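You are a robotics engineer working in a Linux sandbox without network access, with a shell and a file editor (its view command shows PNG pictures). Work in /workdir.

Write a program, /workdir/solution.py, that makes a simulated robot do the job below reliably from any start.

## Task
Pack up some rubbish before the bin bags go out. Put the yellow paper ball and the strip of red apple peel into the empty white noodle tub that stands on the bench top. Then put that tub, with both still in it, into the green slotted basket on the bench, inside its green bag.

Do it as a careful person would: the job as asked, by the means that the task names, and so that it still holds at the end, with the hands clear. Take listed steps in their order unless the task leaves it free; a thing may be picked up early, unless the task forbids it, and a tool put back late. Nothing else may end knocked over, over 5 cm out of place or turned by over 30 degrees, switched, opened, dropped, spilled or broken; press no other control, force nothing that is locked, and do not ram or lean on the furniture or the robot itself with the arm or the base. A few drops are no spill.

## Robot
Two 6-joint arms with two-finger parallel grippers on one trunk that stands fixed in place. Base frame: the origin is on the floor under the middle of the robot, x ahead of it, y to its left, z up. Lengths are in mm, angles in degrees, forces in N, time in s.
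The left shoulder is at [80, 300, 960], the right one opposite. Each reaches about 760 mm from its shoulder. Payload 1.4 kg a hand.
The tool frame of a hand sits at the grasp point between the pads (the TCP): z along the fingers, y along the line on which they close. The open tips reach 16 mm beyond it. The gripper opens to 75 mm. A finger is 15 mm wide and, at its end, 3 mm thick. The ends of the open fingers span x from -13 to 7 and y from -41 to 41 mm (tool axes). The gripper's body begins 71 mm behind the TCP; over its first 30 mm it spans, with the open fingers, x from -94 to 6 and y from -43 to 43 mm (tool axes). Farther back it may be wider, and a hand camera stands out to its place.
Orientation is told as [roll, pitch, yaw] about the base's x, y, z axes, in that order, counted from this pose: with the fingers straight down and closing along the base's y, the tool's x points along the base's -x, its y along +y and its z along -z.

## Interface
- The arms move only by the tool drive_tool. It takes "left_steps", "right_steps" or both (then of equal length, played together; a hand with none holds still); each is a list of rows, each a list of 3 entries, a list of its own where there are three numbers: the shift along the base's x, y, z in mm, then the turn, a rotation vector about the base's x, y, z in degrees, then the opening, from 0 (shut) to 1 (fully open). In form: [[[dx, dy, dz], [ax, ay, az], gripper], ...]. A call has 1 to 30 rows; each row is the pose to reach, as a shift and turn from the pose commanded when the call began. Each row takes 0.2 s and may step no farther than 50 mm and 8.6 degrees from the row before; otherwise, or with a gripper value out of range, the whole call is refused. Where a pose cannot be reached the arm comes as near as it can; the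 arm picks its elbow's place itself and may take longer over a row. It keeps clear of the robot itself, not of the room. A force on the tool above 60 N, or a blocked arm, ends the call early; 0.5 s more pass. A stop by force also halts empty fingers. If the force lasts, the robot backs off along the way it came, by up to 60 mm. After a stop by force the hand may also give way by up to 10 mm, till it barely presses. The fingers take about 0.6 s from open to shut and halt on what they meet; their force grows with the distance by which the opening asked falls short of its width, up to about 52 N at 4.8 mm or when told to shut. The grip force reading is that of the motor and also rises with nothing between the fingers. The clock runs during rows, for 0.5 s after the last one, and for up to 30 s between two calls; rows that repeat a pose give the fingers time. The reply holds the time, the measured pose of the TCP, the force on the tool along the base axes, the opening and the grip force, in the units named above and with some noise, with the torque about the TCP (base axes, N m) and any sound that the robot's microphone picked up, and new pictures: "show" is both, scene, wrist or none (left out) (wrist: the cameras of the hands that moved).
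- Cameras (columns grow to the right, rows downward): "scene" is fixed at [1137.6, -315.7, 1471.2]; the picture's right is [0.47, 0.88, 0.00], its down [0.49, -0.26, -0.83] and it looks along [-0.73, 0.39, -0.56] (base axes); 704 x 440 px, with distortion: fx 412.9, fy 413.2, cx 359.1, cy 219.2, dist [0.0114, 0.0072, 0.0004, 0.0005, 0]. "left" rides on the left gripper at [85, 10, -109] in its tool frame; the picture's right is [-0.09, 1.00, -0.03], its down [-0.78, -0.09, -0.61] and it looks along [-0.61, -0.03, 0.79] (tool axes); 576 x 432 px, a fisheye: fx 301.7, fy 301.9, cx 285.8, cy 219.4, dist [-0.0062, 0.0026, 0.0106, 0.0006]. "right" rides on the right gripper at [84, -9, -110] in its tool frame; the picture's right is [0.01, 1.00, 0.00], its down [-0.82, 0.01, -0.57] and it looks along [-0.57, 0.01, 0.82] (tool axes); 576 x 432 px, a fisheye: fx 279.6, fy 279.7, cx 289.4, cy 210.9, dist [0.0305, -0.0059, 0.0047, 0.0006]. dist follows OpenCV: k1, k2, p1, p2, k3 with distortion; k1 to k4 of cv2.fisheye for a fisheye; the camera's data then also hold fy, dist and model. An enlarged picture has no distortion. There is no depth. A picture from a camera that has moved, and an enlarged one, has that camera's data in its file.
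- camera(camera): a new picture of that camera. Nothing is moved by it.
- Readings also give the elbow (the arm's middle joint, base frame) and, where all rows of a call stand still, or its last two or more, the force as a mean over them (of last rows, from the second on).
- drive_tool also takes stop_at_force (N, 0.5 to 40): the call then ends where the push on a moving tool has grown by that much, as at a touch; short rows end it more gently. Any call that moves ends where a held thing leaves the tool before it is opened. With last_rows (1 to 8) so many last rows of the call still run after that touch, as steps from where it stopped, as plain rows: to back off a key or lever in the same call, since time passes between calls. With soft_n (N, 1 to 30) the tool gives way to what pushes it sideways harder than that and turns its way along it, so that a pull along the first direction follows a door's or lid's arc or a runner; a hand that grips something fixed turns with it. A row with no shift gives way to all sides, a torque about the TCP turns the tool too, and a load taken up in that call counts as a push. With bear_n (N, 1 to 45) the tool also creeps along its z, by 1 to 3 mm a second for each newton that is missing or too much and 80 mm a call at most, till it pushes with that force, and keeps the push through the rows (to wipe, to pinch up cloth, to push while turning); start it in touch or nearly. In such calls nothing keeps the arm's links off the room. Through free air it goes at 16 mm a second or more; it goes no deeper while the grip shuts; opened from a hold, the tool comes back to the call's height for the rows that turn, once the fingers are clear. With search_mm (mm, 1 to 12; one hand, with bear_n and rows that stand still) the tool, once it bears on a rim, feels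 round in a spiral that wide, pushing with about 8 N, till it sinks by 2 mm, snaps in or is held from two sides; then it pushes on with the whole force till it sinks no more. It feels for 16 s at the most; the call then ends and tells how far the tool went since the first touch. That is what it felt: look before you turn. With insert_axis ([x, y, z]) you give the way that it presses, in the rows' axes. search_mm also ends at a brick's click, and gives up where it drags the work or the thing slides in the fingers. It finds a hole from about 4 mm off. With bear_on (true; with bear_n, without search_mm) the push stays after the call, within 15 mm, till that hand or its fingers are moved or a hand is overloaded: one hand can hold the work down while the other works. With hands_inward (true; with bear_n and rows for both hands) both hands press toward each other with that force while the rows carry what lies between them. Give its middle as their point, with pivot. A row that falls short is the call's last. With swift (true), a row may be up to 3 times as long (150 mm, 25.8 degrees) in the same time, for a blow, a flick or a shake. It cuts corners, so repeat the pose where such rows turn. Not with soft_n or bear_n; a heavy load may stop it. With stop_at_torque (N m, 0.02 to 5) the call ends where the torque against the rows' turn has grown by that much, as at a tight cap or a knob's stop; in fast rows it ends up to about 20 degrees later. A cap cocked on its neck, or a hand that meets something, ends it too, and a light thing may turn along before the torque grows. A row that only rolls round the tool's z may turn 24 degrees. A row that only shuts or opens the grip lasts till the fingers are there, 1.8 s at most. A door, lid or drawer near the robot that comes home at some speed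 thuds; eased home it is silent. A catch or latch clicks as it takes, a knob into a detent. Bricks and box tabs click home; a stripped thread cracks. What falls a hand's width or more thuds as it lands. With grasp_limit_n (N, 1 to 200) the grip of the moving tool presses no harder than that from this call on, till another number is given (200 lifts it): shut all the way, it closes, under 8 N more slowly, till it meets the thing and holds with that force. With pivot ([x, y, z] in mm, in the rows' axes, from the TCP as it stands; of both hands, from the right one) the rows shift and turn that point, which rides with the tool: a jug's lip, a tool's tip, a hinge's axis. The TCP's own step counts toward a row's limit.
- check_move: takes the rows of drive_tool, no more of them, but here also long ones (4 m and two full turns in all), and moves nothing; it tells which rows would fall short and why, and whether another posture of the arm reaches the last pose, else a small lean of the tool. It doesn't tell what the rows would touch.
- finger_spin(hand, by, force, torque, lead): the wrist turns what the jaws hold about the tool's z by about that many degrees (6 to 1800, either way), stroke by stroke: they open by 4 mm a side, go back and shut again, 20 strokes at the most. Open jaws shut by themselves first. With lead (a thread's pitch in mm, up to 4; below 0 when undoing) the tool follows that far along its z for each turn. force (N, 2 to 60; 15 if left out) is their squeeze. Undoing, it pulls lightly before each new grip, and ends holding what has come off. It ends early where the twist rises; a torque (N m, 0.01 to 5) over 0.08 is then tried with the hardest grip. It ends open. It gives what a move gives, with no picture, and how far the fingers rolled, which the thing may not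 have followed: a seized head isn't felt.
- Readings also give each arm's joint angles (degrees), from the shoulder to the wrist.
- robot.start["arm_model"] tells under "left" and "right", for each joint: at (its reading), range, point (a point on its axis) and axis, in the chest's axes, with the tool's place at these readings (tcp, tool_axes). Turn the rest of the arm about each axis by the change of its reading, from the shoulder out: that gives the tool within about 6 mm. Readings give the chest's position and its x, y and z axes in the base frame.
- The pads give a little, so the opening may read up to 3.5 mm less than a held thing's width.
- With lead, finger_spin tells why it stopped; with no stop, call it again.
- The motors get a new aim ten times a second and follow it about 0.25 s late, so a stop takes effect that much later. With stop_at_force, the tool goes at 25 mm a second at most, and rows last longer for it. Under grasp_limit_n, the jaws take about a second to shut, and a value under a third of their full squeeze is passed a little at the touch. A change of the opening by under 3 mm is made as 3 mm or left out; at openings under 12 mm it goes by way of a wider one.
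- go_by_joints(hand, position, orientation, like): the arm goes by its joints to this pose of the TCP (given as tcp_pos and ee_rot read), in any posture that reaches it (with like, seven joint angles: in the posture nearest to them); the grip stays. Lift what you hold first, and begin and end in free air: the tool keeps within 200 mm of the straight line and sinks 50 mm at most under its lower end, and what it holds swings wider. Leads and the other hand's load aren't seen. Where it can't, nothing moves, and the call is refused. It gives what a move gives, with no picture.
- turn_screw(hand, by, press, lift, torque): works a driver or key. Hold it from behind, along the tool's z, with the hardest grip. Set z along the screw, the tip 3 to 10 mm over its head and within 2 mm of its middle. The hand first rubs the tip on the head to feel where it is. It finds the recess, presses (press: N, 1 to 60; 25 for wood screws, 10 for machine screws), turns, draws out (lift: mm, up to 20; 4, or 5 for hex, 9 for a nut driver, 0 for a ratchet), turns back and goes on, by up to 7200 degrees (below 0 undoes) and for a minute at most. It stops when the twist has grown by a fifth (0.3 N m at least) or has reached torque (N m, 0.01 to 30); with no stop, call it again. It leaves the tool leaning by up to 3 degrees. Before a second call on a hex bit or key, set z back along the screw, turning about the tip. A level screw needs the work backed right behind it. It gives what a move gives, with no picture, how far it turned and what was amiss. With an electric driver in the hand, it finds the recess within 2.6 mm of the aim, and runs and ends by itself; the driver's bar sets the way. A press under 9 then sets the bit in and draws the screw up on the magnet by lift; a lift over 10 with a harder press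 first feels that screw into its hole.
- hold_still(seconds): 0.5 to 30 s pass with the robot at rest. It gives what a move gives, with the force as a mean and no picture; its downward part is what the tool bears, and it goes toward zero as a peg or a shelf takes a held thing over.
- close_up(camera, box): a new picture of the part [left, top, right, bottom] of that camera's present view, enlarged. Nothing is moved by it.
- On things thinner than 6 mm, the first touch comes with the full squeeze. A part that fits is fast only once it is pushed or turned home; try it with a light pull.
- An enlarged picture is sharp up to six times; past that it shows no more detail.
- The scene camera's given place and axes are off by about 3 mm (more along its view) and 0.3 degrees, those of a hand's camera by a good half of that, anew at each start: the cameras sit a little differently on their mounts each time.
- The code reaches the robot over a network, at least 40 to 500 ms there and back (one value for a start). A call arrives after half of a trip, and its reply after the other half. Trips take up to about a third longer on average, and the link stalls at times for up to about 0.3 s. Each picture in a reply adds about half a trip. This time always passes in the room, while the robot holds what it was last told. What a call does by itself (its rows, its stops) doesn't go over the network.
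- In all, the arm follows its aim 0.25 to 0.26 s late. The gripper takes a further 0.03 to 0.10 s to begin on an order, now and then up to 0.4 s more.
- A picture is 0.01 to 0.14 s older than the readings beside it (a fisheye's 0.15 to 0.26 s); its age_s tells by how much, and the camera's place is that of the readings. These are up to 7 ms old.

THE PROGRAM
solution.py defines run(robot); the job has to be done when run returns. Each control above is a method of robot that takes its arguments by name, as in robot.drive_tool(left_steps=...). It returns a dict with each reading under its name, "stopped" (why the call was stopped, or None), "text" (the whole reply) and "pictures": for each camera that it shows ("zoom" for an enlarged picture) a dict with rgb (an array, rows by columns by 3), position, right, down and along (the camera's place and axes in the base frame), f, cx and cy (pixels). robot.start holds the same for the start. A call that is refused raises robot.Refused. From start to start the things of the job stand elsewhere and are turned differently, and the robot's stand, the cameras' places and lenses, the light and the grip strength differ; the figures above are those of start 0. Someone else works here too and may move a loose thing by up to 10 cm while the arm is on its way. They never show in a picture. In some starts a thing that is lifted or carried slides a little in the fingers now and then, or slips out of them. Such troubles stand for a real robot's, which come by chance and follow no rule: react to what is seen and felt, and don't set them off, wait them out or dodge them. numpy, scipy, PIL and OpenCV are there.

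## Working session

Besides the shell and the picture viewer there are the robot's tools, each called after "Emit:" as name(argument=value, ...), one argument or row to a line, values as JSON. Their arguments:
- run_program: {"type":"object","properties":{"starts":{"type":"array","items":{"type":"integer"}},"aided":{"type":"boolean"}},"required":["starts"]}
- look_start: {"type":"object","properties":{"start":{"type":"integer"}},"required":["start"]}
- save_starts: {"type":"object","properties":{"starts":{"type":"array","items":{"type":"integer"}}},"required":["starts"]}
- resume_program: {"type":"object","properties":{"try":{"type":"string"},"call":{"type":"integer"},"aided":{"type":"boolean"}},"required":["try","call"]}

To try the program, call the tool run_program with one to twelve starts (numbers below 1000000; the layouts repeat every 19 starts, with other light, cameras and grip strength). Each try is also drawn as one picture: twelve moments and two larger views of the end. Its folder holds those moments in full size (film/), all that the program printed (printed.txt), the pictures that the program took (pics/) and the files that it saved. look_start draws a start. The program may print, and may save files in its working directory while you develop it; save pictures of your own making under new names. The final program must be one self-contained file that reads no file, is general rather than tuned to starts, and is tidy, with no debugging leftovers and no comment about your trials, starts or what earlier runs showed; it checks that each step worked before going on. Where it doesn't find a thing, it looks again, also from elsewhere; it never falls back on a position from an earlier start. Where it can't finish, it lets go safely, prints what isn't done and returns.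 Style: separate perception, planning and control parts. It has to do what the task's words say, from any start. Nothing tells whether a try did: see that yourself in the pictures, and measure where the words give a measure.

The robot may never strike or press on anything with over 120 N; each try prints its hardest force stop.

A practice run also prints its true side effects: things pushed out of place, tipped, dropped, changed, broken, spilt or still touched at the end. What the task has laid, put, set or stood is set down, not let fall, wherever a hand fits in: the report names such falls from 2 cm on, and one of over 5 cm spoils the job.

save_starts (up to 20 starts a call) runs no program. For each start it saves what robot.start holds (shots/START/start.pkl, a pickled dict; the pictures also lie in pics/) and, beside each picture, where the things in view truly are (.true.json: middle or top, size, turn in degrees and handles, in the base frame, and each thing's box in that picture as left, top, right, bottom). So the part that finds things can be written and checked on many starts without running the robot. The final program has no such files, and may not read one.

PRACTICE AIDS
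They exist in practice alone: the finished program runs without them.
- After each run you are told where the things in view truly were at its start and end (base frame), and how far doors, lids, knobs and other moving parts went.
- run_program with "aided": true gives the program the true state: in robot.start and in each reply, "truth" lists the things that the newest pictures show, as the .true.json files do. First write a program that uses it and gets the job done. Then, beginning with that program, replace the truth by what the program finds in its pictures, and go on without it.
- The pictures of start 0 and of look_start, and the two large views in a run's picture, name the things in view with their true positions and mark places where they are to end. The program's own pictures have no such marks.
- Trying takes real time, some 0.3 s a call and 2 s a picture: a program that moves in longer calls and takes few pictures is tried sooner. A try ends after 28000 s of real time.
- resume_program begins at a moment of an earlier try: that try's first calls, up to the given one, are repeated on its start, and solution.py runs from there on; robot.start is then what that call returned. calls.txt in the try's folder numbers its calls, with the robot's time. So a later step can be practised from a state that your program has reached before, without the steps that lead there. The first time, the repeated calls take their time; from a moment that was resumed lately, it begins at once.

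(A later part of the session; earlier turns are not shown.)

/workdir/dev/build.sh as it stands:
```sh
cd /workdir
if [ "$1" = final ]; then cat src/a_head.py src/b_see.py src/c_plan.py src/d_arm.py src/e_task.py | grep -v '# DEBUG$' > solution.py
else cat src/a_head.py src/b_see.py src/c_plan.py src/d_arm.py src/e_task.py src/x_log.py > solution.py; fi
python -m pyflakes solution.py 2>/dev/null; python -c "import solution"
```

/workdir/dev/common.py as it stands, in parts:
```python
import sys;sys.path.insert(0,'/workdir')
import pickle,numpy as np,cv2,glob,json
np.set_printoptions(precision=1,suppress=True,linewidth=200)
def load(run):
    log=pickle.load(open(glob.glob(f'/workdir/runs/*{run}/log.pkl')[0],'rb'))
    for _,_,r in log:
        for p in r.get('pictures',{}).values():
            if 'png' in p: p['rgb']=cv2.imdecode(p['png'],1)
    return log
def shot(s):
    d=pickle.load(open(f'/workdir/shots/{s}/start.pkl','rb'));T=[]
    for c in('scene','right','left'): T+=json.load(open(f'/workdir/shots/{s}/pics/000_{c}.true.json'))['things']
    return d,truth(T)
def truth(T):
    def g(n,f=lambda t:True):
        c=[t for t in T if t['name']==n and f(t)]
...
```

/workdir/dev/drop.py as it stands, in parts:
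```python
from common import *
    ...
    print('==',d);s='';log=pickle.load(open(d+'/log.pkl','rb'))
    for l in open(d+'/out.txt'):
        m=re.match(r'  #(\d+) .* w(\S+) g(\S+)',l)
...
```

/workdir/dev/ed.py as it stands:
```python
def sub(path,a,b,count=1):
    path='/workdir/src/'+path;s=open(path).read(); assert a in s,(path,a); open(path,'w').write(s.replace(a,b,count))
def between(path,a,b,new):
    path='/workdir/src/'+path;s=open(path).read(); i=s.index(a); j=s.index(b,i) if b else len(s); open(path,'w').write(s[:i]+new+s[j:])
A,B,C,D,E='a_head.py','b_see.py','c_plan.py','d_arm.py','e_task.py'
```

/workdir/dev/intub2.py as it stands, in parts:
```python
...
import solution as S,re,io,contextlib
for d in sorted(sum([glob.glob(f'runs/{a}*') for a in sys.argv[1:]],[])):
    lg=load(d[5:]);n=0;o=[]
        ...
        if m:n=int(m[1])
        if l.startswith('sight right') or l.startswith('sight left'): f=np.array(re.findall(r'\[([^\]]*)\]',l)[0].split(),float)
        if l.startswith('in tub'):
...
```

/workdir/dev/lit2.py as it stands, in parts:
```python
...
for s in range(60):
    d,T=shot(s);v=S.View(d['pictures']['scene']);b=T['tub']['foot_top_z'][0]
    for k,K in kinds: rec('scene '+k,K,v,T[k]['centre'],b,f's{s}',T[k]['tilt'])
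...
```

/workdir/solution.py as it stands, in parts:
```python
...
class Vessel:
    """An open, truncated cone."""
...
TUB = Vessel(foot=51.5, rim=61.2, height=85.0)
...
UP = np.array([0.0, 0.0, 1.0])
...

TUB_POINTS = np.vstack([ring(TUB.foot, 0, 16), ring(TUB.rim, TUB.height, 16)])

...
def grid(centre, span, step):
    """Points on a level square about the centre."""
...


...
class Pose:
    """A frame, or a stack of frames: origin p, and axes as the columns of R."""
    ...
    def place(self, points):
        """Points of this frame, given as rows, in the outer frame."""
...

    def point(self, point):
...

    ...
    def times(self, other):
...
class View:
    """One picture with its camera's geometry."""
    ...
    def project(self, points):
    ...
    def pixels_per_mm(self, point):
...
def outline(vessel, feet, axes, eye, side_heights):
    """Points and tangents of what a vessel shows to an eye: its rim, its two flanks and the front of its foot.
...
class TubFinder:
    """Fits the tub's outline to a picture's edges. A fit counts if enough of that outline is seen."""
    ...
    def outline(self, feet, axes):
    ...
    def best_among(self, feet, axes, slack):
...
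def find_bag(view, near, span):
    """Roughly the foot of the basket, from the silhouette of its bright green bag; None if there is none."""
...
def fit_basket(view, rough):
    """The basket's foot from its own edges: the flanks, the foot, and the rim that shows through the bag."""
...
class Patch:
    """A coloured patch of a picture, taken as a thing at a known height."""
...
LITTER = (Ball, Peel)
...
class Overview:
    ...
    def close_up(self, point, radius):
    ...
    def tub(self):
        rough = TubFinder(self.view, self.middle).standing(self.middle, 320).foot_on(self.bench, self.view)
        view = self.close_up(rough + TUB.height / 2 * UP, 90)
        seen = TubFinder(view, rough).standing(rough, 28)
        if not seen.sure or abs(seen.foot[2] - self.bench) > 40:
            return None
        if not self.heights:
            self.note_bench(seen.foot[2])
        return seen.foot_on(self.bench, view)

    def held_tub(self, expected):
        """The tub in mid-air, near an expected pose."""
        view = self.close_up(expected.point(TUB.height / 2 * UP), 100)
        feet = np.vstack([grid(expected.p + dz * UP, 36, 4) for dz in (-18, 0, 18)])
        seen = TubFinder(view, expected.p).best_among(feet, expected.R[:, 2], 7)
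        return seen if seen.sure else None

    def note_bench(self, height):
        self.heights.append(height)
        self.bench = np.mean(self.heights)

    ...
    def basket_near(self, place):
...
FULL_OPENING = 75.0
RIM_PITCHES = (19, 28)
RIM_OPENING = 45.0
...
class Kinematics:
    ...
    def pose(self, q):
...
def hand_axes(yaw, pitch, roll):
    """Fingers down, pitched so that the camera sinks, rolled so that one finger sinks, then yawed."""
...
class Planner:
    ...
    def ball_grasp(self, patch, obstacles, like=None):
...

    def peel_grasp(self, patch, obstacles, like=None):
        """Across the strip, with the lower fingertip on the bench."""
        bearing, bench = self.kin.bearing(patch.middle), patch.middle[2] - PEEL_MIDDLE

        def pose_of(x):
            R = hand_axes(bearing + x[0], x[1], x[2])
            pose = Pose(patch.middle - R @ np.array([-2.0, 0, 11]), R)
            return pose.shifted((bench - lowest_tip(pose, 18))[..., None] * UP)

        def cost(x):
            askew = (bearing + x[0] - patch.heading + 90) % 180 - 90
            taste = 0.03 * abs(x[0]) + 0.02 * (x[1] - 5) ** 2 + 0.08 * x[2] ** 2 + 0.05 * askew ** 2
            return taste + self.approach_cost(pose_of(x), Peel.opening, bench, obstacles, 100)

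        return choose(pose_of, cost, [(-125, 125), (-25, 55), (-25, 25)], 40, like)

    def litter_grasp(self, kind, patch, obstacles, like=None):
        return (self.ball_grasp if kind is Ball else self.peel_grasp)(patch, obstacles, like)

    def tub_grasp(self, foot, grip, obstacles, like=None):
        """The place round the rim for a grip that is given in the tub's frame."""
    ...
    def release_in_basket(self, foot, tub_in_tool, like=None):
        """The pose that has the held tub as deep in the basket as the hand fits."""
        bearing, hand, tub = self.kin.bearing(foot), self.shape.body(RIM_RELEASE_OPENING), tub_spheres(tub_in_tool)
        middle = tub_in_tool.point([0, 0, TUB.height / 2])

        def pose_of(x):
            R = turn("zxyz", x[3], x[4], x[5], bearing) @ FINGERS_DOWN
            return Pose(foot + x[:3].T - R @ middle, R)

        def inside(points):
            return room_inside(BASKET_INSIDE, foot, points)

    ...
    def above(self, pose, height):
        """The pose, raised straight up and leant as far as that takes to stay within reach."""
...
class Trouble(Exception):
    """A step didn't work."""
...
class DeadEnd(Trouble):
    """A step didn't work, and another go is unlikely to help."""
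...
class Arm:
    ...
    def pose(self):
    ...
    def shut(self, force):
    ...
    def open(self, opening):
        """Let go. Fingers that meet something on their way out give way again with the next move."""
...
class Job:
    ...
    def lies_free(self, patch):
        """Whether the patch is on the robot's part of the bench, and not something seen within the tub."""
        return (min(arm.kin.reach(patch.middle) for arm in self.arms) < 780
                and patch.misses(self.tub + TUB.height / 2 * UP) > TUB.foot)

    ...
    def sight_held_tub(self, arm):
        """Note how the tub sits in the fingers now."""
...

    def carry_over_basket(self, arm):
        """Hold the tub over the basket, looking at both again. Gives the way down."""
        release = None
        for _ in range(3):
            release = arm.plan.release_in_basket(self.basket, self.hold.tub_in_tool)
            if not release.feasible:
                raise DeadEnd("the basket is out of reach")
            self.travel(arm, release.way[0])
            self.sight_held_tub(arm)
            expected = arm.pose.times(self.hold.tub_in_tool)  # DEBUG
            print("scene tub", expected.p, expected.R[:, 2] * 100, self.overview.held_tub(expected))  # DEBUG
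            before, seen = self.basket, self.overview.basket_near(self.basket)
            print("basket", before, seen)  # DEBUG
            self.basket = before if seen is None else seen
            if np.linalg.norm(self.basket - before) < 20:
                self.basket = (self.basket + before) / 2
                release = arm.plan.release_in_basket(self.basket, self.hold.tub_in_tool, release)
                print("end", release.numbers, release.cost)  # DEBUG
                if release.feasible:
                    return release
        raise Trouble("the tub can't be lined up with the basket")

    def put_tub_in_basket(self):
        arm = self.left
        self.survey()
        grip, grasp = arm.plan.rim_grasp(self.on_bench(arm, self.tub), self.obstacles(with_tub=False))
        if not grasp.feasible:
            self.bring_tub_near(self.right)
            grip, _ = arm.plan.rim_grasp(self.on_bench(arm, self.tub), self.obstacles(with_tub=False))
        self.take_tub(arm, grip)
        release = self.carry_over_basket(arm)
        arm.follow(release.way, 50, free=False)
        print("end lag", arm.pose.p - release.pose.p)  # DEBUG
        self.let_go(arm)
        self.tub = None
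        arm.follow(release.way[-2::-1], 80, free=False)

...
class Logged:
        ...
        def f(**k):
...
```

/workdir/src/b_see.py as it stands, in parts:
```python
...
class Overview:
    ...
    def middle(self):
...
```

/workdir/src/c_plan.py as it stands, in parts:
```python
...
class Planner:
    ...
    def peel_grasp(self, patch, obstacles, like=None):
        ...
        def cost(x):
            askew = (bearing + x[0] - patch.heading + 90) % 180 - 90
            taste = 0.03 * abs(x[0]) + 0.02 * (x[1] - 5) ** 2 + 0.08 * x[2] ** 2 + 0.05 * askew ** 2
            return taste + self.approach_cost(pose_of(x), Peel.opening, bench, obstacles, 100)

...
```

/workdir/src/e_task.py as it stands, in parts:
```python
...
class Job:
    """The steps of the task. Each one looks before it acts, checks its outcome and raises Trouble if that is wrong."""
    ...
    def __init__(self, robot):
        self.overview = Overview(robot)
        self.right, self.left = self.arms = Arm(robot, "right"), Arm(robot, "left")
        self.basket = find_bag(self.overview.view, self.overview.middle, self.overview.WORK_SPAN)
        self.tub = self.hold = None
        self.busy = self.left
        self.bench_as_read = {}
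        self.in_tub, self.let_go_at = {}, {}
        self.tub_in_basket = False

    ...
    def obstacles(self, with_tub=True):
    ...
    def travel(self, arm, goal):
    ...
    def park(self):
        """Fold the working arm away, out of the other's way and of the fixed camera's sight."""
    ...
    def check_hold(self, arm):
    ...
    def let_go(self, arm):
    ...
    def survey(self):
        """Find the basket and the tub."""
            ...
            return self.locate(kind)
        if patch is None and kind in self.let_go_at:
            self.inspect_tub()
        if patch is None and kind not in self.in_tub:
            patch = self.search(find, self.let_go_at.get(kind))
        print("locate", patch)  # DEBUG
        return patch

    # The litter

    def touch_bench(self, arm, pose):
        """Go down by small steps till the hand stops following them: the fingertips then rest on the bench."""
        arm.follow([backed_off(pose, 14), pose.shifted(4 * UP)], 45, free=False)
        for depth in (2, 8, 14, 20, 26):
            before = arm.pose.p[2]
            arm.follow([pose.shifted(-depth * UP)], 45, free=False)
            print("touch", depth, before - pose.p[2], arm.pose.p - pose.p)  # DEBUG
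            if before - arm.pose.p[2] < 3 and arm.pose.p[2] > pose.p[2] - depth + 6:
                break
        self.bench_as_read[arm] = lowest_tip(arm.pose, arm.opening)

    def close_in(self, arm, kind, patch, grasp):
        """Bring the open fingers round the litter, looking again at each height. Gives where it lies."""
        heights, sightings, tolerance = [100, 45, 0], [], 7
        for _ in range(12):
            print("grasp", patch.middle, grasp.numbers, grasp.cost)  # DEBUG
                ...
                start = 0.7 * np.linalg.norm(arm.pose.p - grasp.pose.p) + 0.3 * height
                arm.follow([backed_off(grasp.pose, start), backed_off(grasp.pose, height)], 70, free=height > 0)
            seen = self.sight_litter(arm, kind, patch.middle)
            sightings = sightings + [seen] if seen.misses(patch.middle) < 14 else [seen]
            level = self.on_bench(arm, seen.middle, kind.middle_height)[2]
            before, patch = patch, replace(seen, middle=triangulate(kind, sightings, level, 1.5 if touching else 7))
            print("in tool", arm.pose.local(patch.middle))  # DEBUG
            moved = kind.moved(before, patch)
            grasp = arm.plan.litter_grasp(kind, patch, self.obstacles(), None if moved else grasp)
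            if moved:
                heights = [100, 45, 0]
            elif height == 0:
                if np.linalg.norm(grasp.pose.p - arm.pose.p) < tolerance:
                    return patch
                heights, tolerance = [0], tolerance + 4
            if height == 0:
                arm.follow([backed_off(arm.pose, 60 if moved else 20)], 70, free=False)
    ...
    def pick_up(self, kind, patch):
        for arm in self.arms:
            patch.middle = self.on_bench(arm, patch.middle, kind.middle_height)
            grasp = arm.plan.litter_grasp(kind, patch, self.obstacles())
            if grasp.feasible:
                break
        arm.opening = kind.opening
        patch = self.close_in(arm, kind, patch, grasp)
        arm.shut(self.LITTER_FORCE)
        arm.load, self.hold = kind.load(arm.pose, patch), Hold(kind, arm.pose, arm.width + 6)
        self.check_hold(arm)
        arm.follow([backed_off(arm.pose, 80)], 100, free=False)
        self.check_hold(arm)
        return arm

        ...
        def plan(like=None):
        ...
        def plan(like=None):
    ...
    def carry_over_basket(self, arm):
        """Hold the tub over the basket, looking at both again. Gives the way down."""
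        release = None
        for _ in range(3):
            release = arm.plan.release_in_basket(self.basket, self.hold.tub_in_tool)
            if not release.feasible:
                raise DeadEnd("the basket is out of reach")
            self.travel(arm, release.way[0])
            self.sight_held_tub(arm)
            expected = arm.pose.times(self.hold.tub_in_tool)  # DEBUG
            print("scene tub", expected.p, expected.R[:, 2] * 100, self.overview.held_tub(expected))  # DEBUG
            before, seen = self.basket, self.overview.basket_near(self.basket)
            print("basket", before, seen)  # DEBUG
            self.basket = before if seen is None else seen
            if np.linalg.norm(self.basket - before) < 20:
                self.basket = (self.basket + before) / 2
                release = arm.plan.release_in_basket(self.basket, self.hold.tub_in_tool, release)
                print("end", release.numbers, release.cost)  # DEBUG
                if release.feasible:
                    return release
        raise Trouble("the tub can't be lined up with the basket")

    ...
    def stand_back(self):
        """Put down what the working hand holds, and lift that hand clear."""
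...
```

```bash
cd /workdir/dev; python - <<'X'
from ed import *
sub(C,'''    def peel_grasp(self, patch, obstacles, like=None):
        """Across the strip, with the lower fingertip on the bench."""''','''    def peel_grasp(self, patch, beyond, obstacles, like=None):
        """Across the strip, so far beyond its middle, with the lower fingertip on the bench."""''')
sub(C,'R @ np.array([-2.0, 0, 11])','R @ np.array([beyond - 2.0, 0, 11])')
sub(C,'''    def litter_grasp(self, kind, patch, obstacles, like=None):
        return (self.ball_grasp if kind is Ball else self.peel_grasp)(patch, obstacles, like)

''','')
sub(C,'RIM_PITCHES = (19, 28)','PEEL_GRIP_PLACES = (0, 16, 8, -12)\nRIM_PITCHES = (19, 28)')
sub(E,'''    # The litter

''','''    # The litter

    def litter_grasp(self, arm, kind, patch, like=None):
        """On its edge the peel is a wedge that may squeeze out, so each new grip takes it at another place."""
        if kind is Ball:
            return arm.plan.ball_grasp(patch, self.obstacles(), like)
        beyond = PEEL_GRIP_PLACES[self.grips[Peel] % len(PEEL_GRIP_PLACES)]
        return arm.plan.peel_grasp(patch, beyond, self.obstacles(), like)

''')
sub(E,'grasp = arm.plan.litter_grasp(kind, patch, self.obstacles(), None if moved else grasp)','grasp = self.litter_grasp(arm, kind, patch, None if moved else grasp)')
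sub(E,'grasp = arm.plan.litter_grasp(kind, patch, self.obstacles())','grasp = self.litter_grasp(arm, kind, patch)')
sub(E,'''        arm.shut(self.LITTER_FORCE)
''','''        self.grips[kind] += 1
        arm.shut(self.LITTER_FORCE)
''')
sub(E,'''        self.in_tub, self.let_go_at = {}, {}
''','''        self.in_tub, self.let_go_at, self.grips = {}, {}, dict.fromkeys(LITTER, 0)
''')
X
cd ..; cat > src/x_drop.py <<'X'


def run(robot):
    global PEEL_GRIP_PLACES
    job = Job(robot); job.left.open(0.0); job.stand_back(); job.survey()
    rnd = np.random.default_rng(int(abs(job.tub[0]) * 100)); arm = job.right
    def true(name):
        r = robot.camera(camera="right")
        t = next((t for t in r["truth"] if t["name"] == name), None)
        if t is None:
            job.park(); t = next((t for t in robot.camera(camera="scene")["truth"] if t["name"] == name), None)
        return t
    home = np.array(true("apple peel")["centre"]) + [20, -10, 0]; ball = np.array(true("paper ball")["centre"])
    for i in range(25):
        PEEL_GRIP_PLACES = (VARIANTS[i % len(VARIANTS)],)
        try:
            job.stand_back()
            t = true("apple peel"); print("TRUE", t and f'{t["tilt"]}/b{PEEL_GRIP_PLACES[0]}')
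            if t is None or t["centre"][2] < 500: break
            c = np.array(t["centre"], float)
            if job.pick_up(Peel, Patch(c + 300 * UP, c, t["yaw"], 40, 10, 20, .5, -1, 1, 0)) is not arm: break
            print("PICKED", arm.width, arm.reading["right_grip_force"])
            for _ in range(300):
                spot = np.r_[home[:2] + rnd.uniform(-40, 40, 2), job.overview.bench]
                if np.linalg.norm(spot - job.tub) > 140 and np.linalg.norm(spot - ball) > 90: break
            job.travel(arm, arm.plan.above(Pose(spot + [-30, 30, 130], hand_axes(40, 20, 15)), 0)); job.check_hold(arm)
            job.travel(arm, arm.plan.above(Pose(spot + rnd.uniform(40, 60) * UP, hand_axes(rnd.uniform(-20, 80), 20, rnd.uniform(-25, 25))), 0)); job.check_hold(arm)
            print("CARRIED"); job.let_go(arm); arm.open(40)
        except (Trouble, IndexError) as e:
            print("TROUBLE", e)
VARIANTS = [0, 16, 6, -12, 11]
X
cat src/[a-d]_*.py src/e_task.py src/x_drop.py src/x_log.py > solution.py
```

```text
(no output)
```

Emit:
run_program(
  starts=[73,81,74],
  aided=true,
)

```text
start 73: the program ran to its end; ended at 423 s after 268 calls; force stops 0; side effects: none; picture: runs/017_start73/film.png
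truly, at the start (base frame, mm): paper ball middle [644.0, -186.0, 776.0], turned 74.0 degrees; noodle tub middle [466.0, -79.0, 795.0], turned 40.0 degrees; apple peel middle [517.0, -205.0, 757.0], turned -115.0 degrees; waste basket middle [512.0, 257.0, 857.0], turned 40.0 degrees; black bin's bag middle [343.0, 502.0, 898.0]; black waste bin middle [340.0, 506.0, 872.0], turned 40.0 degrees; green basket's bag middle [510.0, 258.0, 891.0]; black bin's bag drawstring middle [344.0, 504.0, 921.0]; green basket's bag drawstring middle [513.0, 266.0, 893.0]; noodle tub middle [342.0, 498.0, 801.0], turned 80.0 degrees; greasy napkin middle [342.0, 497.0, 792.0], turned 165.0 degrees; waste basket middle [625.0, 510.0, 857.0], turned 40.0 degrees; paper ball middle [718.0, -80.0, 776.0], turned -27.0 degrees; outer folded bag strip middle [654.0, 90.0, 764.0], its own corners [[535.0, 67.0, 752.0], [612.0, -24.0, 752.0], [694.0, 45.0, 753.0], [616.0, 136.0, 753.0]], 37% lying open; bin bag roll middle [670.0, 103.0, 771.0], turned -50.0 degrees; inner folded bag strip middle [670.0, 103.0, 768.0], its own corners [[617.0, 137.0, 753.0], [694.0, 45.0, 753.0], [711.0, 59.0, 753.0], [633.0, 150.0, 753.0]], 15% lying open
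truly, at the end (base frame, mm): paper ball middle [644.0, -186.0, 776.0], turned 74.0 degrees; noodle tub middle [466.0, -79.0, 795.0], turned 40.0 degrees; apple peel middle [762.0, -269.0, 757.0], turned -20.0 degrees; waste basket middle [512.0, 257.0, 857.0], turned 40.0 degrees; paper ball middle [718.0, -80.0, 776.0], turned -27.0 degrees; paper ball middle [926.0, -309.0, 773.0], turned 20.0 degrees; black bin's bag drawstring middle [344.0, 504.0, 921.0]; orange peel middle [783.0, 3.0, 759.0], turned 63.0 degrees; orange peel middle [1003.0, -239.0, 758.0], turned -155.0 degrees; black bin's bag middle [343.0, 502.0, 898.0]; green basket's bag drawstring middle [513.0, 267.0, 892.0]; green basket's bag middle [510.0, 258.0, 891.0]; black waste bin middle [340.0, 506.0, 872.0], turned 40.0 degrees; outer folded bag strip middle [654.0, 90.0, 764.0], its own corners [[535.0, 67.0, 752.0], [612.0, -24.0, 752.0], [694.0, 45.0, 753.0], [616.0, 136.0, 753.0]], 37% lying open; noodle tub middle [342.0, 498.0, 801.0], turned 80.0 degrees; bin bag roll middle [670.0, 103.0, 771.0], turned -50.0 degrees

start 81: the program ran to its end; ended at 578 s after 400 calls; force stops 1, the hardest at 60 N; side effects: none; picture: runs/017_start81/film.png
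truly, at the start (base frame, mm): paper ball middle [574.0, -15.0, 789.0], turned 139.0 degrees; noodle tub middle [403.0, 118.0, 807.0], turned -176.0 degrees; apple peel middle [469.0, 5.0, 770.0], turned -69.0 degrees; waste basket middle [510.0, 340.0, 870.0], turned 42.0 degrees; green basket's bag middle [509.0, 341.0, 903.0]; green basket's bag drawstring middle [511.0, 350.0, 904.0]; black bin's bag middle [334.0, 580.0, 910.0]; black waste bin middle [332.0, 584.0, 885.0], turned 42.0 degrees; black bin's bag drawstring middle [335.0, 583.0, 934.0]; outer folded bag strip middle [658.0, 177.0, 777.0], its own corners [[539.0, 151.0, 765.0], [619.0, 62.0, 765.0], [698.0, 133.0, 765.0], [618.0, 222.0, 765.0]], 37% lying open; bin bag roll middle [673.0, 190.0, 784.0], turned -48.0 degrees; inner folded bag strip middle [672.0, 190.0, 781.0], its own corners [[619.0, 223.0, 765.0], [699.0, 134.0, 765.0], [715.0, 148.0, 766.0], [635.0, 237.0, 766.0]], 15% lying open; waste basket middle [617.0, 596.0, 870.0], turned 42.0 degrees
truly, at the end (base frame, mm): paper ball middle [574.0, -15.0, 789.0], turned 139.0 degrees; noodle tub middle [403.0, 118.0, 807.0], turned -176.0 degrees; apple peel middle [493.0, -11.0, 770.0], turned -92.0 degrees; waste basket middle [510.0, 340.0, 870.0], turned 42.0 degrees; paper ball middle [726.0, 9.0, 787.0], turned -26.0 degrees; outer folded bag strip middle [658.0, 177.0, 777.0], its own corners [[539.0, 151.0, 765.0], [619.0, 62.0, 765.0], [698.0, 133.0, 765.0], [618.0, 222.0, 765.0]], 37% lying open; bin bag roll middle [673.0, 190.0, 784.0], turned -48.0 degrees; inner folded bag strip middle [672.0, 190.0, 781.0], its own corners [[619.0, 223.0, 765.0], [699.0, 134.0, 765.0], [715.0, 148.0, 766.0], [635.0, 237.0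, 766.0]], 15% lying open; green basket's bag middle [509.0, 341.0, 903.0]; green basket's bag drawstring middle [510.0, 350.0, 904.0]; orange peel middle [774.0, 106.0, 771.0], turned 46.0 degrees; black bin's bag drawstring middle [335.0, 583.0, 934.0]; black bin's bag middle [334.0, 580.0, 910.0]; black waste bin middle [332.0, 584.0, 885.0], turned 42.0 degrees

start 74: the program ran to its end; ended at 560 s after 395 calls; force stops 1, the hardest at 60 N; side effects: the hand isn't clear of peel; picture: runs/017_start74/film.png
truly, at the start (base frame, mm): paper ball middle [635.0, -83.0, 783.0], turned -6.0 degrees; noodle tub middle [444.0, 82.0, 802.0], turned 122.0 degrees; apple peel middle [557.0, -191.0, 764.0], turned 60.0 degrees; waste basket middle [519.0, 284.0, 864.0], turned 45.0 degrees; green basket's bag middle [517.0, 284.0, 898.0]; green basket's bag drawstring middle [519.0, 293.0, 900.0]; black bin's bag middle [328.0, 512.0, 904.0]; black waste bin middle [325.0, 516.0, 879.0], turned 45.0 degrees; black bin's bag drawstring middle [329.0, 514.0, 928.0]; waste basket middle [609.0, 546.0, 864.0], turned 45.0 degrees; outer folded bag strip middle [676.0, 130.0, 771.0], its own corners [[559.0, 97.0, 759.0], [644.0, 12.0, 759.0], [719.0, 89.0, 760.0], [634.0, 173.0, 760.0]], 37% lying open; bin bag roll middle [690.0, 144.0, 778.0], turned -45.0 degrees; inner folded bag strip middle [690.0, 144.0, 775.0], its own corners [[635.0, 173.0, 760.0], [720.0, 89.0, 760.0], [735.0, 104.0, 760.0], [650.0, 188.0, 760.0]], 15% lying open
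truly, at the end (base frame, mm): paper ball middle [635.0, -83.0, 783.0], turned -6.0 degrees; noodle tub middle [444.0, 82.0, 802.0], turned 122.0 degrees; apple peel middle [602.0, -220.0, 763.0], turned 0.0 degrees; waste basket middle [519.0, 284.0, 864.0], turned 45.0 degrees; paper ball middle [754.0, -34.0, 780.0], turned -22.0 degrees; black bin's bag drawstring middle [329.0, 514.0, 928.0]; black bin's bag middle [328.0, 512.0, 904.0]; green basket's bag drawstring middle [519.0, 293.0, 899.0]; green basket's bag middle [517.0, 285.0, 898.0]; black waste bin middle [325.0, 516.0, 879.0], turned 45.0 degrees; outer folded bag strip middle [676.0, 130.0, 771.0], its own corners [[559.0, 97.0, 759.0], [644.0, 12.0, 759.0], [719.0, 89.0, 760.0], [634.0, 173.0, 760.0]], 37% lying open; orange peel middle [817.0, 68.0, 766.0], turned 78.0 degrees; bin bag roll middle [690.0, 144.0, 778.0], turned -45.0 degrees; inner folded bag strip middle [690.0, 144.0, 775.0], its own corners [[635.0, 173.0, 760.0], [720.0, 89.0, 760.0], [735.0, 104.0, 760.0], [650.0, 188.0, 760.0]], 15% lying open; paper ball middle [982.0, -243.0, 778.0], turned 25.0 degrees
```

```bash
cd /workdir; sh dev/build.sh; python dev/drop.py 017 | sed -e 's/the right arm was stopped: stopped in//; s/(right hand): the held thing//' | cut -c1-130
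```

```text
== runs/017_start73

#3 tilt 0/b0 d0.0 d0.0 T T d0.0 [-118.    -0.4   -0.7] [ 0.8 -1.6  9.3] #19 w12.9 g10.7 OK w12.9
#24 tilt 47/b16 d0.0 d0.0 T T d0.2 [49.5 16.7 -3.3] [16.6  1.4  6.8] #35 w10.5 g21.7 OK w10.5
#40 tilt 47/b6 d0.0 d0.0 T T d0.0 [60.6  5.7 -0.3] [5.9 0.1 9.2] #51 w10.9 g9.9 OK w10.9
#56 tilt 47/b-12 d0.0 d0.0 T T d0.0 #66 the apple peel isn't in the fingers
#69 tilt 47/b11 d0.0 d0.0 T T d0.0 [-94.9   4.9   0.3] [12.6 -0.5  8.7] #80 w10.9 g12.4 OK w10.9
#85 tilt 166/b0 d2.0 d2.0 T T d15.0 [-90.4   4.9   2.9] [ 0.1 -0.2 10.6] #96 w12.8 g11.9 OK w12.8
#101 tilt 56/b16 d0.0 d0.0 T T d0.6 [ 0.1 14.6  0. ] [13.2  0.7  7.2] #112 w9.0 g19.4 OK w9.0
#117 tilt 47/b6 d0.0 d0.0 T T d0.5 [-29.1   5.2   0. ] [6.6 0.3 9.1] #128 w10.5 g19.5 OK w10.5
#133 tilt 167/b-12 d2.0 d2.0 T T d4.0 #144  row 4  left the 
#147 tilt 167/b11 d2.0 d2.0 T T d13.7 [47.2  5.5 -0.1] [11.   1.4  8.7] #158 w13.1 g6.7 OK w13.1
#163 tilt 47/b0 d0.0 d4.0 T T d0.2 [-22.8   5.   -0. ] [-0.8  0.6  9.7] #174 w10.2 g12.4 OK w10.2
#179 tilt 47/b16 d0.0 d0.0 T T d0.0 [56.5  9.7 -1.8] [17.  -0.1  7.8] #190 w11.2 g6.7 OK w11.2
#195 tilt 0/b6 d0.0 d0.0 T T d0.4 [ 8.8  7.5 -0.1] [ 7.1 -0.2  9. ] #206 w12.8 g7.3 OK w12.6
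#211 tilt 47/b-12 d0.0 d0.0 T T d0.0 #221 the apple peel isn't in the fingers
#224 tilt 47/b11 #224 the apple peel is out of reach
#224 tilt 47/b0 #224 the apple peel is out of reach
#224 tilt 47/b16 #224 the apple peel is out of reach
#224 tilt 47/b6 #224 the apple peel is out of reach
#224 tilt 47/b-12 d2.7 d6.0 T d16.8 T T d15.8 #242 the apple peel isn't in the fingers
#245 tilt 47/b11 #245 the apple peel is out of reach
#245 tilt 47/b0 #245 the apple peel is out of reach
#245 tilt 47/b16 #245 the apple peel is out of reach
#245 tilt 47/b6 #245 the apple peel is out of reach
#245 tilt 47/b-12 d3.0 d7.1 T T d19.2 T T d15.8 #264 the apple peel isn't in the fingers
#267 tilt 47/b11 #267 the apple peel is out of reach
== runs/017_start74

#3 tilt 0/b0 d0.0 d0.0 T T d0.0 [45.2  8.8 -0.8] [-0.7 -3.3 10.2] #19 w9.2 g12.1 OK w9.2
#24 tilt 56/b16 d1.3 d0.6 T T d0.3 [-5.4 22.6  0.4] [17.8 -3.1  3.8] #35 w10.6 g18.2 OK w10.6
#40 tilt 47/b6 d0.0 d0.0 T T d1.4 [17.9 12.  -0.5] [ 5.9 -1.7  9.2] #51 w9.2 g17.9 OK w9.4
#56 tilt 56/b-12 d1.3 d0.6 T T d0.1 #66  row 1  left the 
#67 tilt 167/b11 d2.0 d2.0 T T d7.2 [36.4 20.5 -2.8] [11.8  1.6  7.5] #78 w11.3 g10.9 OK w11.3
#83 tilt 167/b0 d2.0 d2.0 T T d7.6 [ 5.6 18.7 -0.3] [ 2.9 -1.  10. ] #94 w10.3 g19.1 OK w10.3
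#99 tilt 47/b16 d0.0 d0.0 T T d2.7 T T d3.9 [40.2 20.3 -3.2] [14.7  0.1  7. ] #115 w10.1 g19.1 OK w10.1
#120 tilt 47/b6 d0.0 d0.0 T T d0.8 [ 5.6 13.2 -0.3] [ 6.5 -1.5  9. ] #131 w9.4 g17.6 OK w9.4
#136 tilt 56/b-12 d0.0 d0.0 T T d0.0 #146 the apple peel isn't in the fingers
#149 tilt 56/b11 d0.0 d0.5 T d4.7 [39.  25.9 -4.3] [11.3 -2.5  7.7] #159 w10.1 g10.5 OK w9.9
#164 tilt 56/b0 d0.0 d0.0 T T d0.0 #174 the apple peel isn't in the fingers
#177 tilt 56/b16 d0.0 d0.0 T T d0.5 [41.2 12.4 -1.5] [17.1 -1.5  7.2] #188 w11.0 g18.4 OK w11.0
#193 tilt 47/b6 d0.0 d0.3 T d1.1 T T d3.0 #207 the apple peel isn't in the fingers
#210 tilt 47/b-12 d0.0 d1.9 T T d6.7 #220 the apple peel isn't in the fingers
#223 tilt 47/b11 d0.1 d0.0 T T d0.2 [ 92.2   5.2 -17.8] [12.2  2.6 13.7] #234 w9.2 g22.0 OK w9.2
#239 tilt 56/b0 d2.1 d0.5 T T d6.8 #249  row 1 (right hand): the force on the tool pa
#250 tilt 56/b16 d2.2 d1.9 T T d4.8 [-57.4  16.3   4.3] [13.7  0.7  8.1] #261 w9.2 g9.6 OK w9.2
#266 tilt 47/b6 d0.0 d0.0 T T d0.0 [-14.    9.    0.2] [ 3.5 -0.8  9.5] #277 w9.9 g9.4 OK w9.9
#282 tilt 56/b-12 d0.0 d0.1 T T d0.0 #292 the apple peel isn't in the fingers
#295 tilt 56/b11 d0.0 d0.0 T T d0.9 [54.3 15.1 -3.4] [13.9  0.3  8.1] #306 w9.7 g6.3 OK w9.7
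#311 tilt 56/b0 d0.5 d0.0 T T d0.0 #321 the apple peel isn't in the fingers
#324 tilt 56/b16 d1.7 d0.4 T T d0.6 T T d0.2 [-8.  16.9  0.3] [13.3 -1.5  6.9] #340 w10.1 g10.3 OK w9.9
#345 tilt 47/b6 d0.0 d0.5 T T d2.8 [48.3 23.9 -5.8] [ 9.1 -0.1  9.5] #356 w9.2 g24.5 OK w9.2
#361 tilt 56/b-12 d0.3 d0.0 T T d0.0 #372  row 3  left the 
#375 tilt 56/b11 d0.7 d0.1 T T d0.0 T T d0.0 [-1.9 13.9  0.1] [ 9.4 -1.2  8.2] #391 w9.2 g12.1 OK w9.0
== runs/017_start81

#3 tilt 0/b0 d0.0 d3.5 T T d1.2 [-108.2    3.4    1.4] [1.2 1.9 9.9] #19 w10.9 g12.4 OK w10.9
#24 tilt 47/b16 d0.0 d6.3 T T d0.1 [-6.4  6.6  0. ] [13.9  0.5  8.2] #35 w11.6 g19.3 OK w11.2
#40 tilt 47/b6 d0.0 d0.0 T T T d3.2 [43.9 21.4  1.9] [ 3.3 -1.  10.3] #52 w8.2 g8.5 OK w8.2
#57 tilt 47/b-12 d0.0 d0.0 T T d0.0 [-15.2   9.8   0.3] [-11.7   1.5  12.1] #68 w3.1 g17.2 OK w3.1
#73 tilt 47/b11 d0.0 d0.0 T T d0.0 [-117.7   -2.3    4.6] [12.8  1.5 11.4] #84 w10.5 g18.4 OK w10.5
#89 tilt 47/b0 d0.0 d9.3 T T d4.3 [27.1 12.5  2.5] [-2.1 -1.2 11.4] #100 w7.1 g11.2 OK w7.1
#105 tilt 47/b16 d0.0 d0.0 T T d0.9 [19.2 16.4 -0.8] [14.2  0.8  6.7] #116 w11.2 g6.5 OK w11.2
#121 tilt 47/b6 d0.0 d8.7 T T d0.0 [7.8 5.8 0. ] [ 5.1 -0.   9.1] #132 w11.2 g10.3 OK w11.2
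#137 tilt 47/b-12 d0.0 d0.0 T T d2.1 [-3.8  5.2  0. ] [-14.9  -0.4  10.8] #148 w3.7 g13.6 OK w3.7
#153 tilt 47/b11 d0.0 d0.0 T T d0.4 [27.3 12.8 -0.9] [ 9.9 -0.8  8.3] #164 w11.2 g15.7 OK w11.2
#169 tilt 47/b0 d0.0 d4.9 T T d3.7 [-20.8   5.3  -0. ] [-3.6  0.7  9.9] #180 w8.2 g12.9 OK w8.2
#185 tilt 55/b16 d0.0 d0.0 T T d0.4 [23.2  9.  -0.4] [16.6  1.   7.3] #196 w11.6 g17.3 OK w11.6
#201 tilt 55/b6 d0.0 d7.7 T T d0.0 [-28.8  14.6   1.2] [6.8 0.9 9.2] #212 w8.8 g23.0 OK w8.8
#217 tilt 55/b-12 d0.0 d0.0 T T d0.0 [-38.4   7.8   0.5] [-12.6   0.8  11.8] #228 w3.1 g10.9 OK w3.1
#233 tilt 55/b11 d0.0 d0.0 T T d0.0 [-11.7   9.8   0.2] [7.9 1.  8.8] #244 w10.9 g10.6 OK w10.9
#249 tilt 47/b0 d0.0 d0.0 T T d0.0 [13.9  5.5 -0. ] [-3.2 -1.4  9.9] #260 w9.5 g18.5 OK w8.8
#265 tilt 55/b16 d0.0 d6.9 T T d0.6 [-15.9   7.2   0.1] [13.7  1.5  8.3] #276 w11.6 g9.3 OK w11.2
#281 tilt 47/b6 d0.0 d0.0 T T d0.4 [-15.8   8.8   0.3] [6.  0.8 9.1] #292 w10.9 g19.2 OK w10.5
#297 tilt 47/b-12 d0.0 d0.0 T T d0.0 [13.9  6.1 -0. ] [-14.2  -0.1  11. ] #308 w4.1 g11.9 OK w3.4
#313 tilt 47/b11 d0.0 d0.0 T T d0.6 [ 0.9 13.9 -0.1] [11.6 -0.4  7.5] #324 w11.2 g20.0 OK w11.2
#329 tilt 47/b0 d0.0 d5.7 T T d7.2 #339  row 1 (right hand): the force on the tool pa
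#340 tilt 54/b16 d2.0 d2.0 T T d7.4 [-37.   12.    1.2] [14.4  1.   7.5] #351 w12.9 g7.2 OK w12.6
#356 tilt 167/b6 d2.0 d2.0 T T d9.6 [-13.2   7.2   0.2] [2.2 1.2 9.4] #367 w14.6 g6.4 OK w14.3
#372 tilt 55/b-12 d0.0 d0.0 T T d0.3 #382 the apple peel isn't in the fingers
#385 tilt 55/b11 d0.0 d0.0 T T d0.0 [10.  12.9 -0.4] [ 3.5 -2.7  9.5] #396 w9.5 g6.6 OK w9.5
```

```bash
cd /workdir/dev; python - <<'X'
from ed import *
sub(C,'''        """Across the strip, so far beyond its middle, with the lower fingertip on the bench."""''','''        """Across the strip, with the fingertips on the bench. Their near corners reach lowest and do the gripping,
        so the TCP goes some way beyond the strip's middle."""''')
sub(C,'R @ np.array([beyond - 2.0, 0, 11])','R @ np.array([beyond, 0, 9.0])')
sub(C,'PEEL_GRIP_PLACES = (0, 16, 8, -12)','PEEL_GRIP_PLACES = (10, 14, 7)')
sub(C,'0.02 * (x[1] - 5) ** 2 + 0.08','0.02 * (x[1] - 7) ** 2 + 0.08')
X
cd ..; sh dev/build.sh; cat > dev/held.py <<'X'
from common import *
import re
for d in sorted(sum((glob.glob(f'runs/{a}*') for a in sys.argv[1:]),[])):
    log=pickle.load(open(d+'/log.pkl','rb'));n=0
    txt=open(d+'/out.txt').read().split('\n')
    for j,l in enumerate(txt):
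        m=re.match(r'  #(\d+)',l)
        if m: n=int(m[1])
        if l.startswith('scene tub'):
            a=[np.array(x.replace(',',' ').split(),float) for x in re.findall(r'\[([^\]]*)\]',l+txt[j+1])]
            T=truth(log[n+2][2]['truth']+log[n+3][2]['truth']);t=T['tub'];c=np.array(t['centre']);b=np.r_[T['basket']['centre'][:2],T['basket']['foot_top_z'][0]]
            if len(a)<6: print(d,l);continue
            arm=a[0]+42.5*a[1]/100-c;sc=a[2]+42.5*a[3]-c;bs=(a[4]+a[5])/2-b
            print(d[5:],'arm',arm,'scene',sc,'basket',bs,'| rel now',arm-bs,'rel scene',sc-bs,re.findall(r'share=\S*?(\d\.\d\d)',l))
X
python dev/held.py 011
```

```text
011_start72 arm [-3.8  2.6  3.4] scene [ 2.9 -4.2  0.4] basket [ 0.6 -1.2 -2. ] | rel now [-4.4  3.9  5.4] rel scene [ 2.3 -3.   2.4] ['0.84']
011_start74 arm [ 0.8  4.7 -2. ] scene [ 1.5  0.  -6.6] basket [ 1.1 -9.1 -3.5] | rel now [-0.3 13.8  1.5] rel scene [ 0.4  9.1 -3.1] ['0.81']
011_start75 arm [-1.8  3.6  3. ] scene [-0.6 -0.6 -0.4] basket [ 0.6 -4.2 -1.2] | rel now [-2.4  7.8  4.2] rel scene [-1.2  3.7  0.8] []
011_start76 arm [ 6.6  1.  -5.4] scene [-9.8  3.7 -3.3] basket [-6.5 -0.2  0.6] | rel now [13.1  1.2 -6.1] rel scene [-3.3  3.9 -3.9] ['0.87']
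011_start77 arm [ 6.2 -0.1 -8.4] scene [ 0.5  6.9 -1.2] basket [-0.1 10.6 -3.5] | rel now [  6.3 -10.8  -4.9] rel scene [ 0.6 -3.8  2.3] ['0.78']
011_start78 arm [ 2.1 -0.7 -7.3] scene [-2.   6.2  3.5] basket [-4.5 10.7 -1.9] | rel now [  6.6 -11.3  -5.4] rel scene [ 2.5 -4.5  5.4] ['0.94']
011_start79 arm [-5.6  2.2 11.3] scene [-0.4 -7.4 -6.2] basket [ 4.3 12.9  1.3] | rel now [ -9.9 -10.7  10. ] rel scene [ -4.7 -20.2  -7.5] ['0.95']
```

```bash
cd /workdir; grep -E "^(survey|basket|end|in basket)" runs/011_start79/out.txt; cat > dev/bask.py <<'X'
from common import *
import solution as S
ims=[];E=[]
for d in sorted(sum((glob.glob(f'runs/{a}*') for a in sys.argv[1:]),[])):
    log=load(d[5:]);
    if 'truth' not in log[0][2]: continue
    for i,(n,k,r) in enumerate(log[:140]):
        if n!='close_up': continue
        T=truth(r['truth']);v=S.View(r['pictures']['zoom'])
        if not T['basket']: continue
        b=np.r_[T['basket']['centre'][:2],T['basket']['foot_top_z'][0]]
        if np.linalg.norm(v.project(b+120*S.UP)-v.size/2)>60 or v.pixels_per_mm(b+120*S.UP)*380>v.size[1]*1.15: continue
        bag=S.find_bag(v,b,120);fit=S.fit_basket(v,bag);print(d[5:],i,bag-b,fit-b,T['basket']['size'],T['basket']['tilt'])
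        im=v.rgb[...,::-1].copy()
        for f,c in((b,(0,0,255)),(fit,(255,0,0))):
            for p in v.project(S.outline(S.Vessel(69,103.5,206),f[None],S.UP,v.pose.p,np.linspace(12,80,8))[0][0]): cv2.circle(im,tuple(np.rint(p).astype(int)),2,c,-1)
        ims.append(cv2.resize(im,(640,400))[:,130:510])
cv2.imwrite('view/a.png',np.hstack(ims[:4]))
X
python dev/bask.py 011_start79
```

```text
survey [428.5  14.3 760.2] [532.2 312.2 760.2]
survey [418.2  -3.9 763.4] [536.8 315.2 763.4]
basket [536.8 315.2 763.4] [535.8 316.5 765.2]
end [ -6.9   2.5  81.4   5.1  -7.4 -20.9] 38.97393468963031
end lag [ 1.3 -1.8  3.7]
in basket [-17.2   3.6  22.1] [ 7.2 15.  54.8] 0.9714285714285714 [<class '<run_path>.Ball'>, <class '<run_path>.Peel'>]
011_start79 6 [-2.5 21.5  0. ] [10.5  3.5  0. ] [207.0, 207.0, 210.0] 0
011_start79 57 [-2.5 22.2  0. ] [12.5  2.2  0. ] [207.0, 207.0, 210.0] 0
011_start79 71 [-2.5 21.5  0. ] [9.5 4.5 0. ] [207.0, 207.0, 210.0] 0
011_start79 78 [ 2.5 16.   0. ] [ 2.5 -4.   0. ] [207.0, 207.0, 210.0] 0
```

View /workdir/view/a.png

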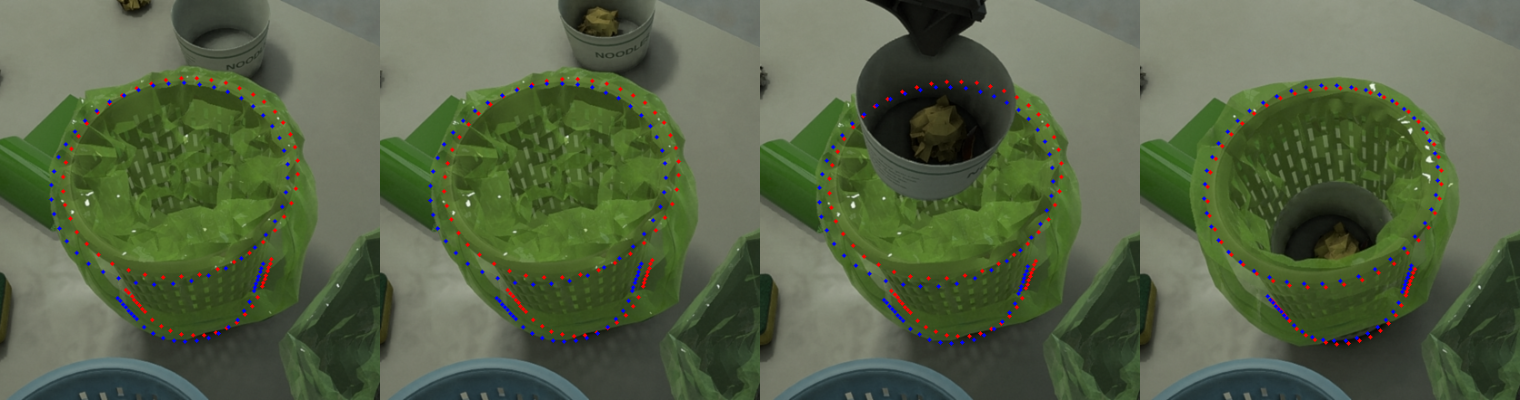

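```bash
cd /workdir/dev; python - <<'X'
from ed import *
between(B,'    def held_tub(self, expected):','    def note_bench','''    def held_tub(self, expected):
        """The middle of the tub in mid-air, near an expected pose."""
        view = self.close_up(expected.point(TUB_MIDDLE), 100)
        feet = np.vstack([grid(expected.p + dz * UP, 36, 4) for dz in (-18, 0, 18)])
        seen = TubFinder(view, expected.p).best_among(feet, expected.R[:, 2], 7)
        return seen.foot + TUB_MIDDLE[2] * seen.axis if seen.share > 0.65 else None

''')
sub(A,'TUB_POINTS = np','TUB_MIDDLE = TUB.height / 2 * UP\nTUB_POINTS = np')
sub(B,'rough + TUB.height / 2 * UP','rough + TUB_MIDDLE')
sub(E,'self.tub + TUB.height / 2 * UP','self.tub + TUB_MIDDLE')
sub(C,'tub_in_tool.point([0, 0, TUB.height / 2])','tub_in_tool.point(TUB_MIDDLE)')
between(E,'    def carry_over_basket(self, arm):','    def put_tub_in_basket','''    def misreading(self, arm):
        """By how much the arm's readings differ here from the fixed camera's, judged by the held tub."""
        expected = arm.pose.times(self.hold.tub_in_tool)
        seen = self.overview.held_tub(expected)
        return np.zeros(3) if seen is None else 0.75 * (expected.point(TUB_MIDDLE) - seen)

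    def carry_over_basket(self, arm):
        """Hold the tub over the basket, looking at both again. Gives the way down."""
        for _ in range(3):
            release = arm.plan.release_in_basket(self.basket, self.hold.tub_in_tool)
            if not release.feasible:
                raise DeadEnd("the basket is out of reach")
            self.travel(arm, release.way[0])
            self.sight_held_tub(arm)
            misreading = self.misreading(arm)
            before, seen = self.basket, self.overview.basket_near(self.basket)
            print("basket", before, seen, misreading)  # DEBUG
            self.basket = before if seen is None else seen
            if np.linalg.norm(self.basket - before) < 20:
                self.basket = (self.basket + before) / 2
                release = arm.plan.release_in_basket(self.basket + misreading, self.hold.tub_in_tool, release)
                print("end", release.numbers, release.cost)  # DEBUG
                if release.feasible:
                    return release
        raise Trouble("the tub can't be lined up with the basket")

''')
X
cd ..; sh dev/build.sh; cat dev/ev.py; grep -n "def held_tub" -A9 solution.py
```

```text
# events from aided logs: truth changes
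from common import *
import re
for d in sorted(sum([glob.glob(f'runs/{a}*') if 'start' not in a else glob.glob(f'runs/{a}') for a in sys.argv[1:]],[])):
    log=pickle.load(open(d+'/log.pkl','rb'));prev={};print('==',d);w={'left':75,'right':75};ev=[]
    b=truth(log[0][2]['truth'])['tub']['foot_top_z'][0]
    for i,(n,k,r) in enumerate(log):
        T=truth(r.get('truth',[]));s=''
        for nm in('ball','peel','tub','basket'):
            if not T[nm]: continue
            c=np.array(T[nm]['centre'])
            if nm in prev and np.linalg.norm(c-prev[nm])>3.5:
                dl=c-prev[nm]
                if not(nm!='tub' and T['tub'] and np.linalg.norm(dl-(T['tub']['centre']-prev['tub']))<0.5*np.linalg.norm(dl)) and not(np.linalg.norm(dl)>30 and n=='drive_tool' and any(np.linalg.norm(dl-k[h][-1][0])<0.5*np.linalg.norm(dl) for h in k if 'steps' in h)):
                    s+=f' {nm}{dl.astype(int).tolist()}h{int(c[2]-b)}t{T[nm]["tilt"]}'.replace(', ',',')
            prev[nm]=c
        if s: ev.append(f'#{i}'+(f"w{r[('left' if 'left_steps' in k else 'right')+'_gripper_width']:.0f}" if n=='drive_tool' else '')+s)
    print(' | '.join(ev))
    for l in open(d+'/out.txt'):
        if 'TROUBLE' in l or 'Error' in l: print('   ',l.strip()[:150])
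622:    def held_tub(self, expected):
623-        """The middle of the tub in mid-air, near an expected pose."""
624-        view = self.close_up(expected.point(TUB_MIDDLE), 100)
625-        feet = np.vstack([grid(expected.p + dz * UP, 36, 4) for dz in (-18, 0, 18)])
626-        seen = TubFinder(view, expected.p).best_among(feet, expected.R[:, 2], 7)
627-        return seen.foot + TUB_MIDDLE[2] * seen.axis if seen.share > 0.65 else None
628-
629-    def note_bench(self, height):
630-        self.heights.append(height)
631-        self.bench = np.mean(self.heights)
```

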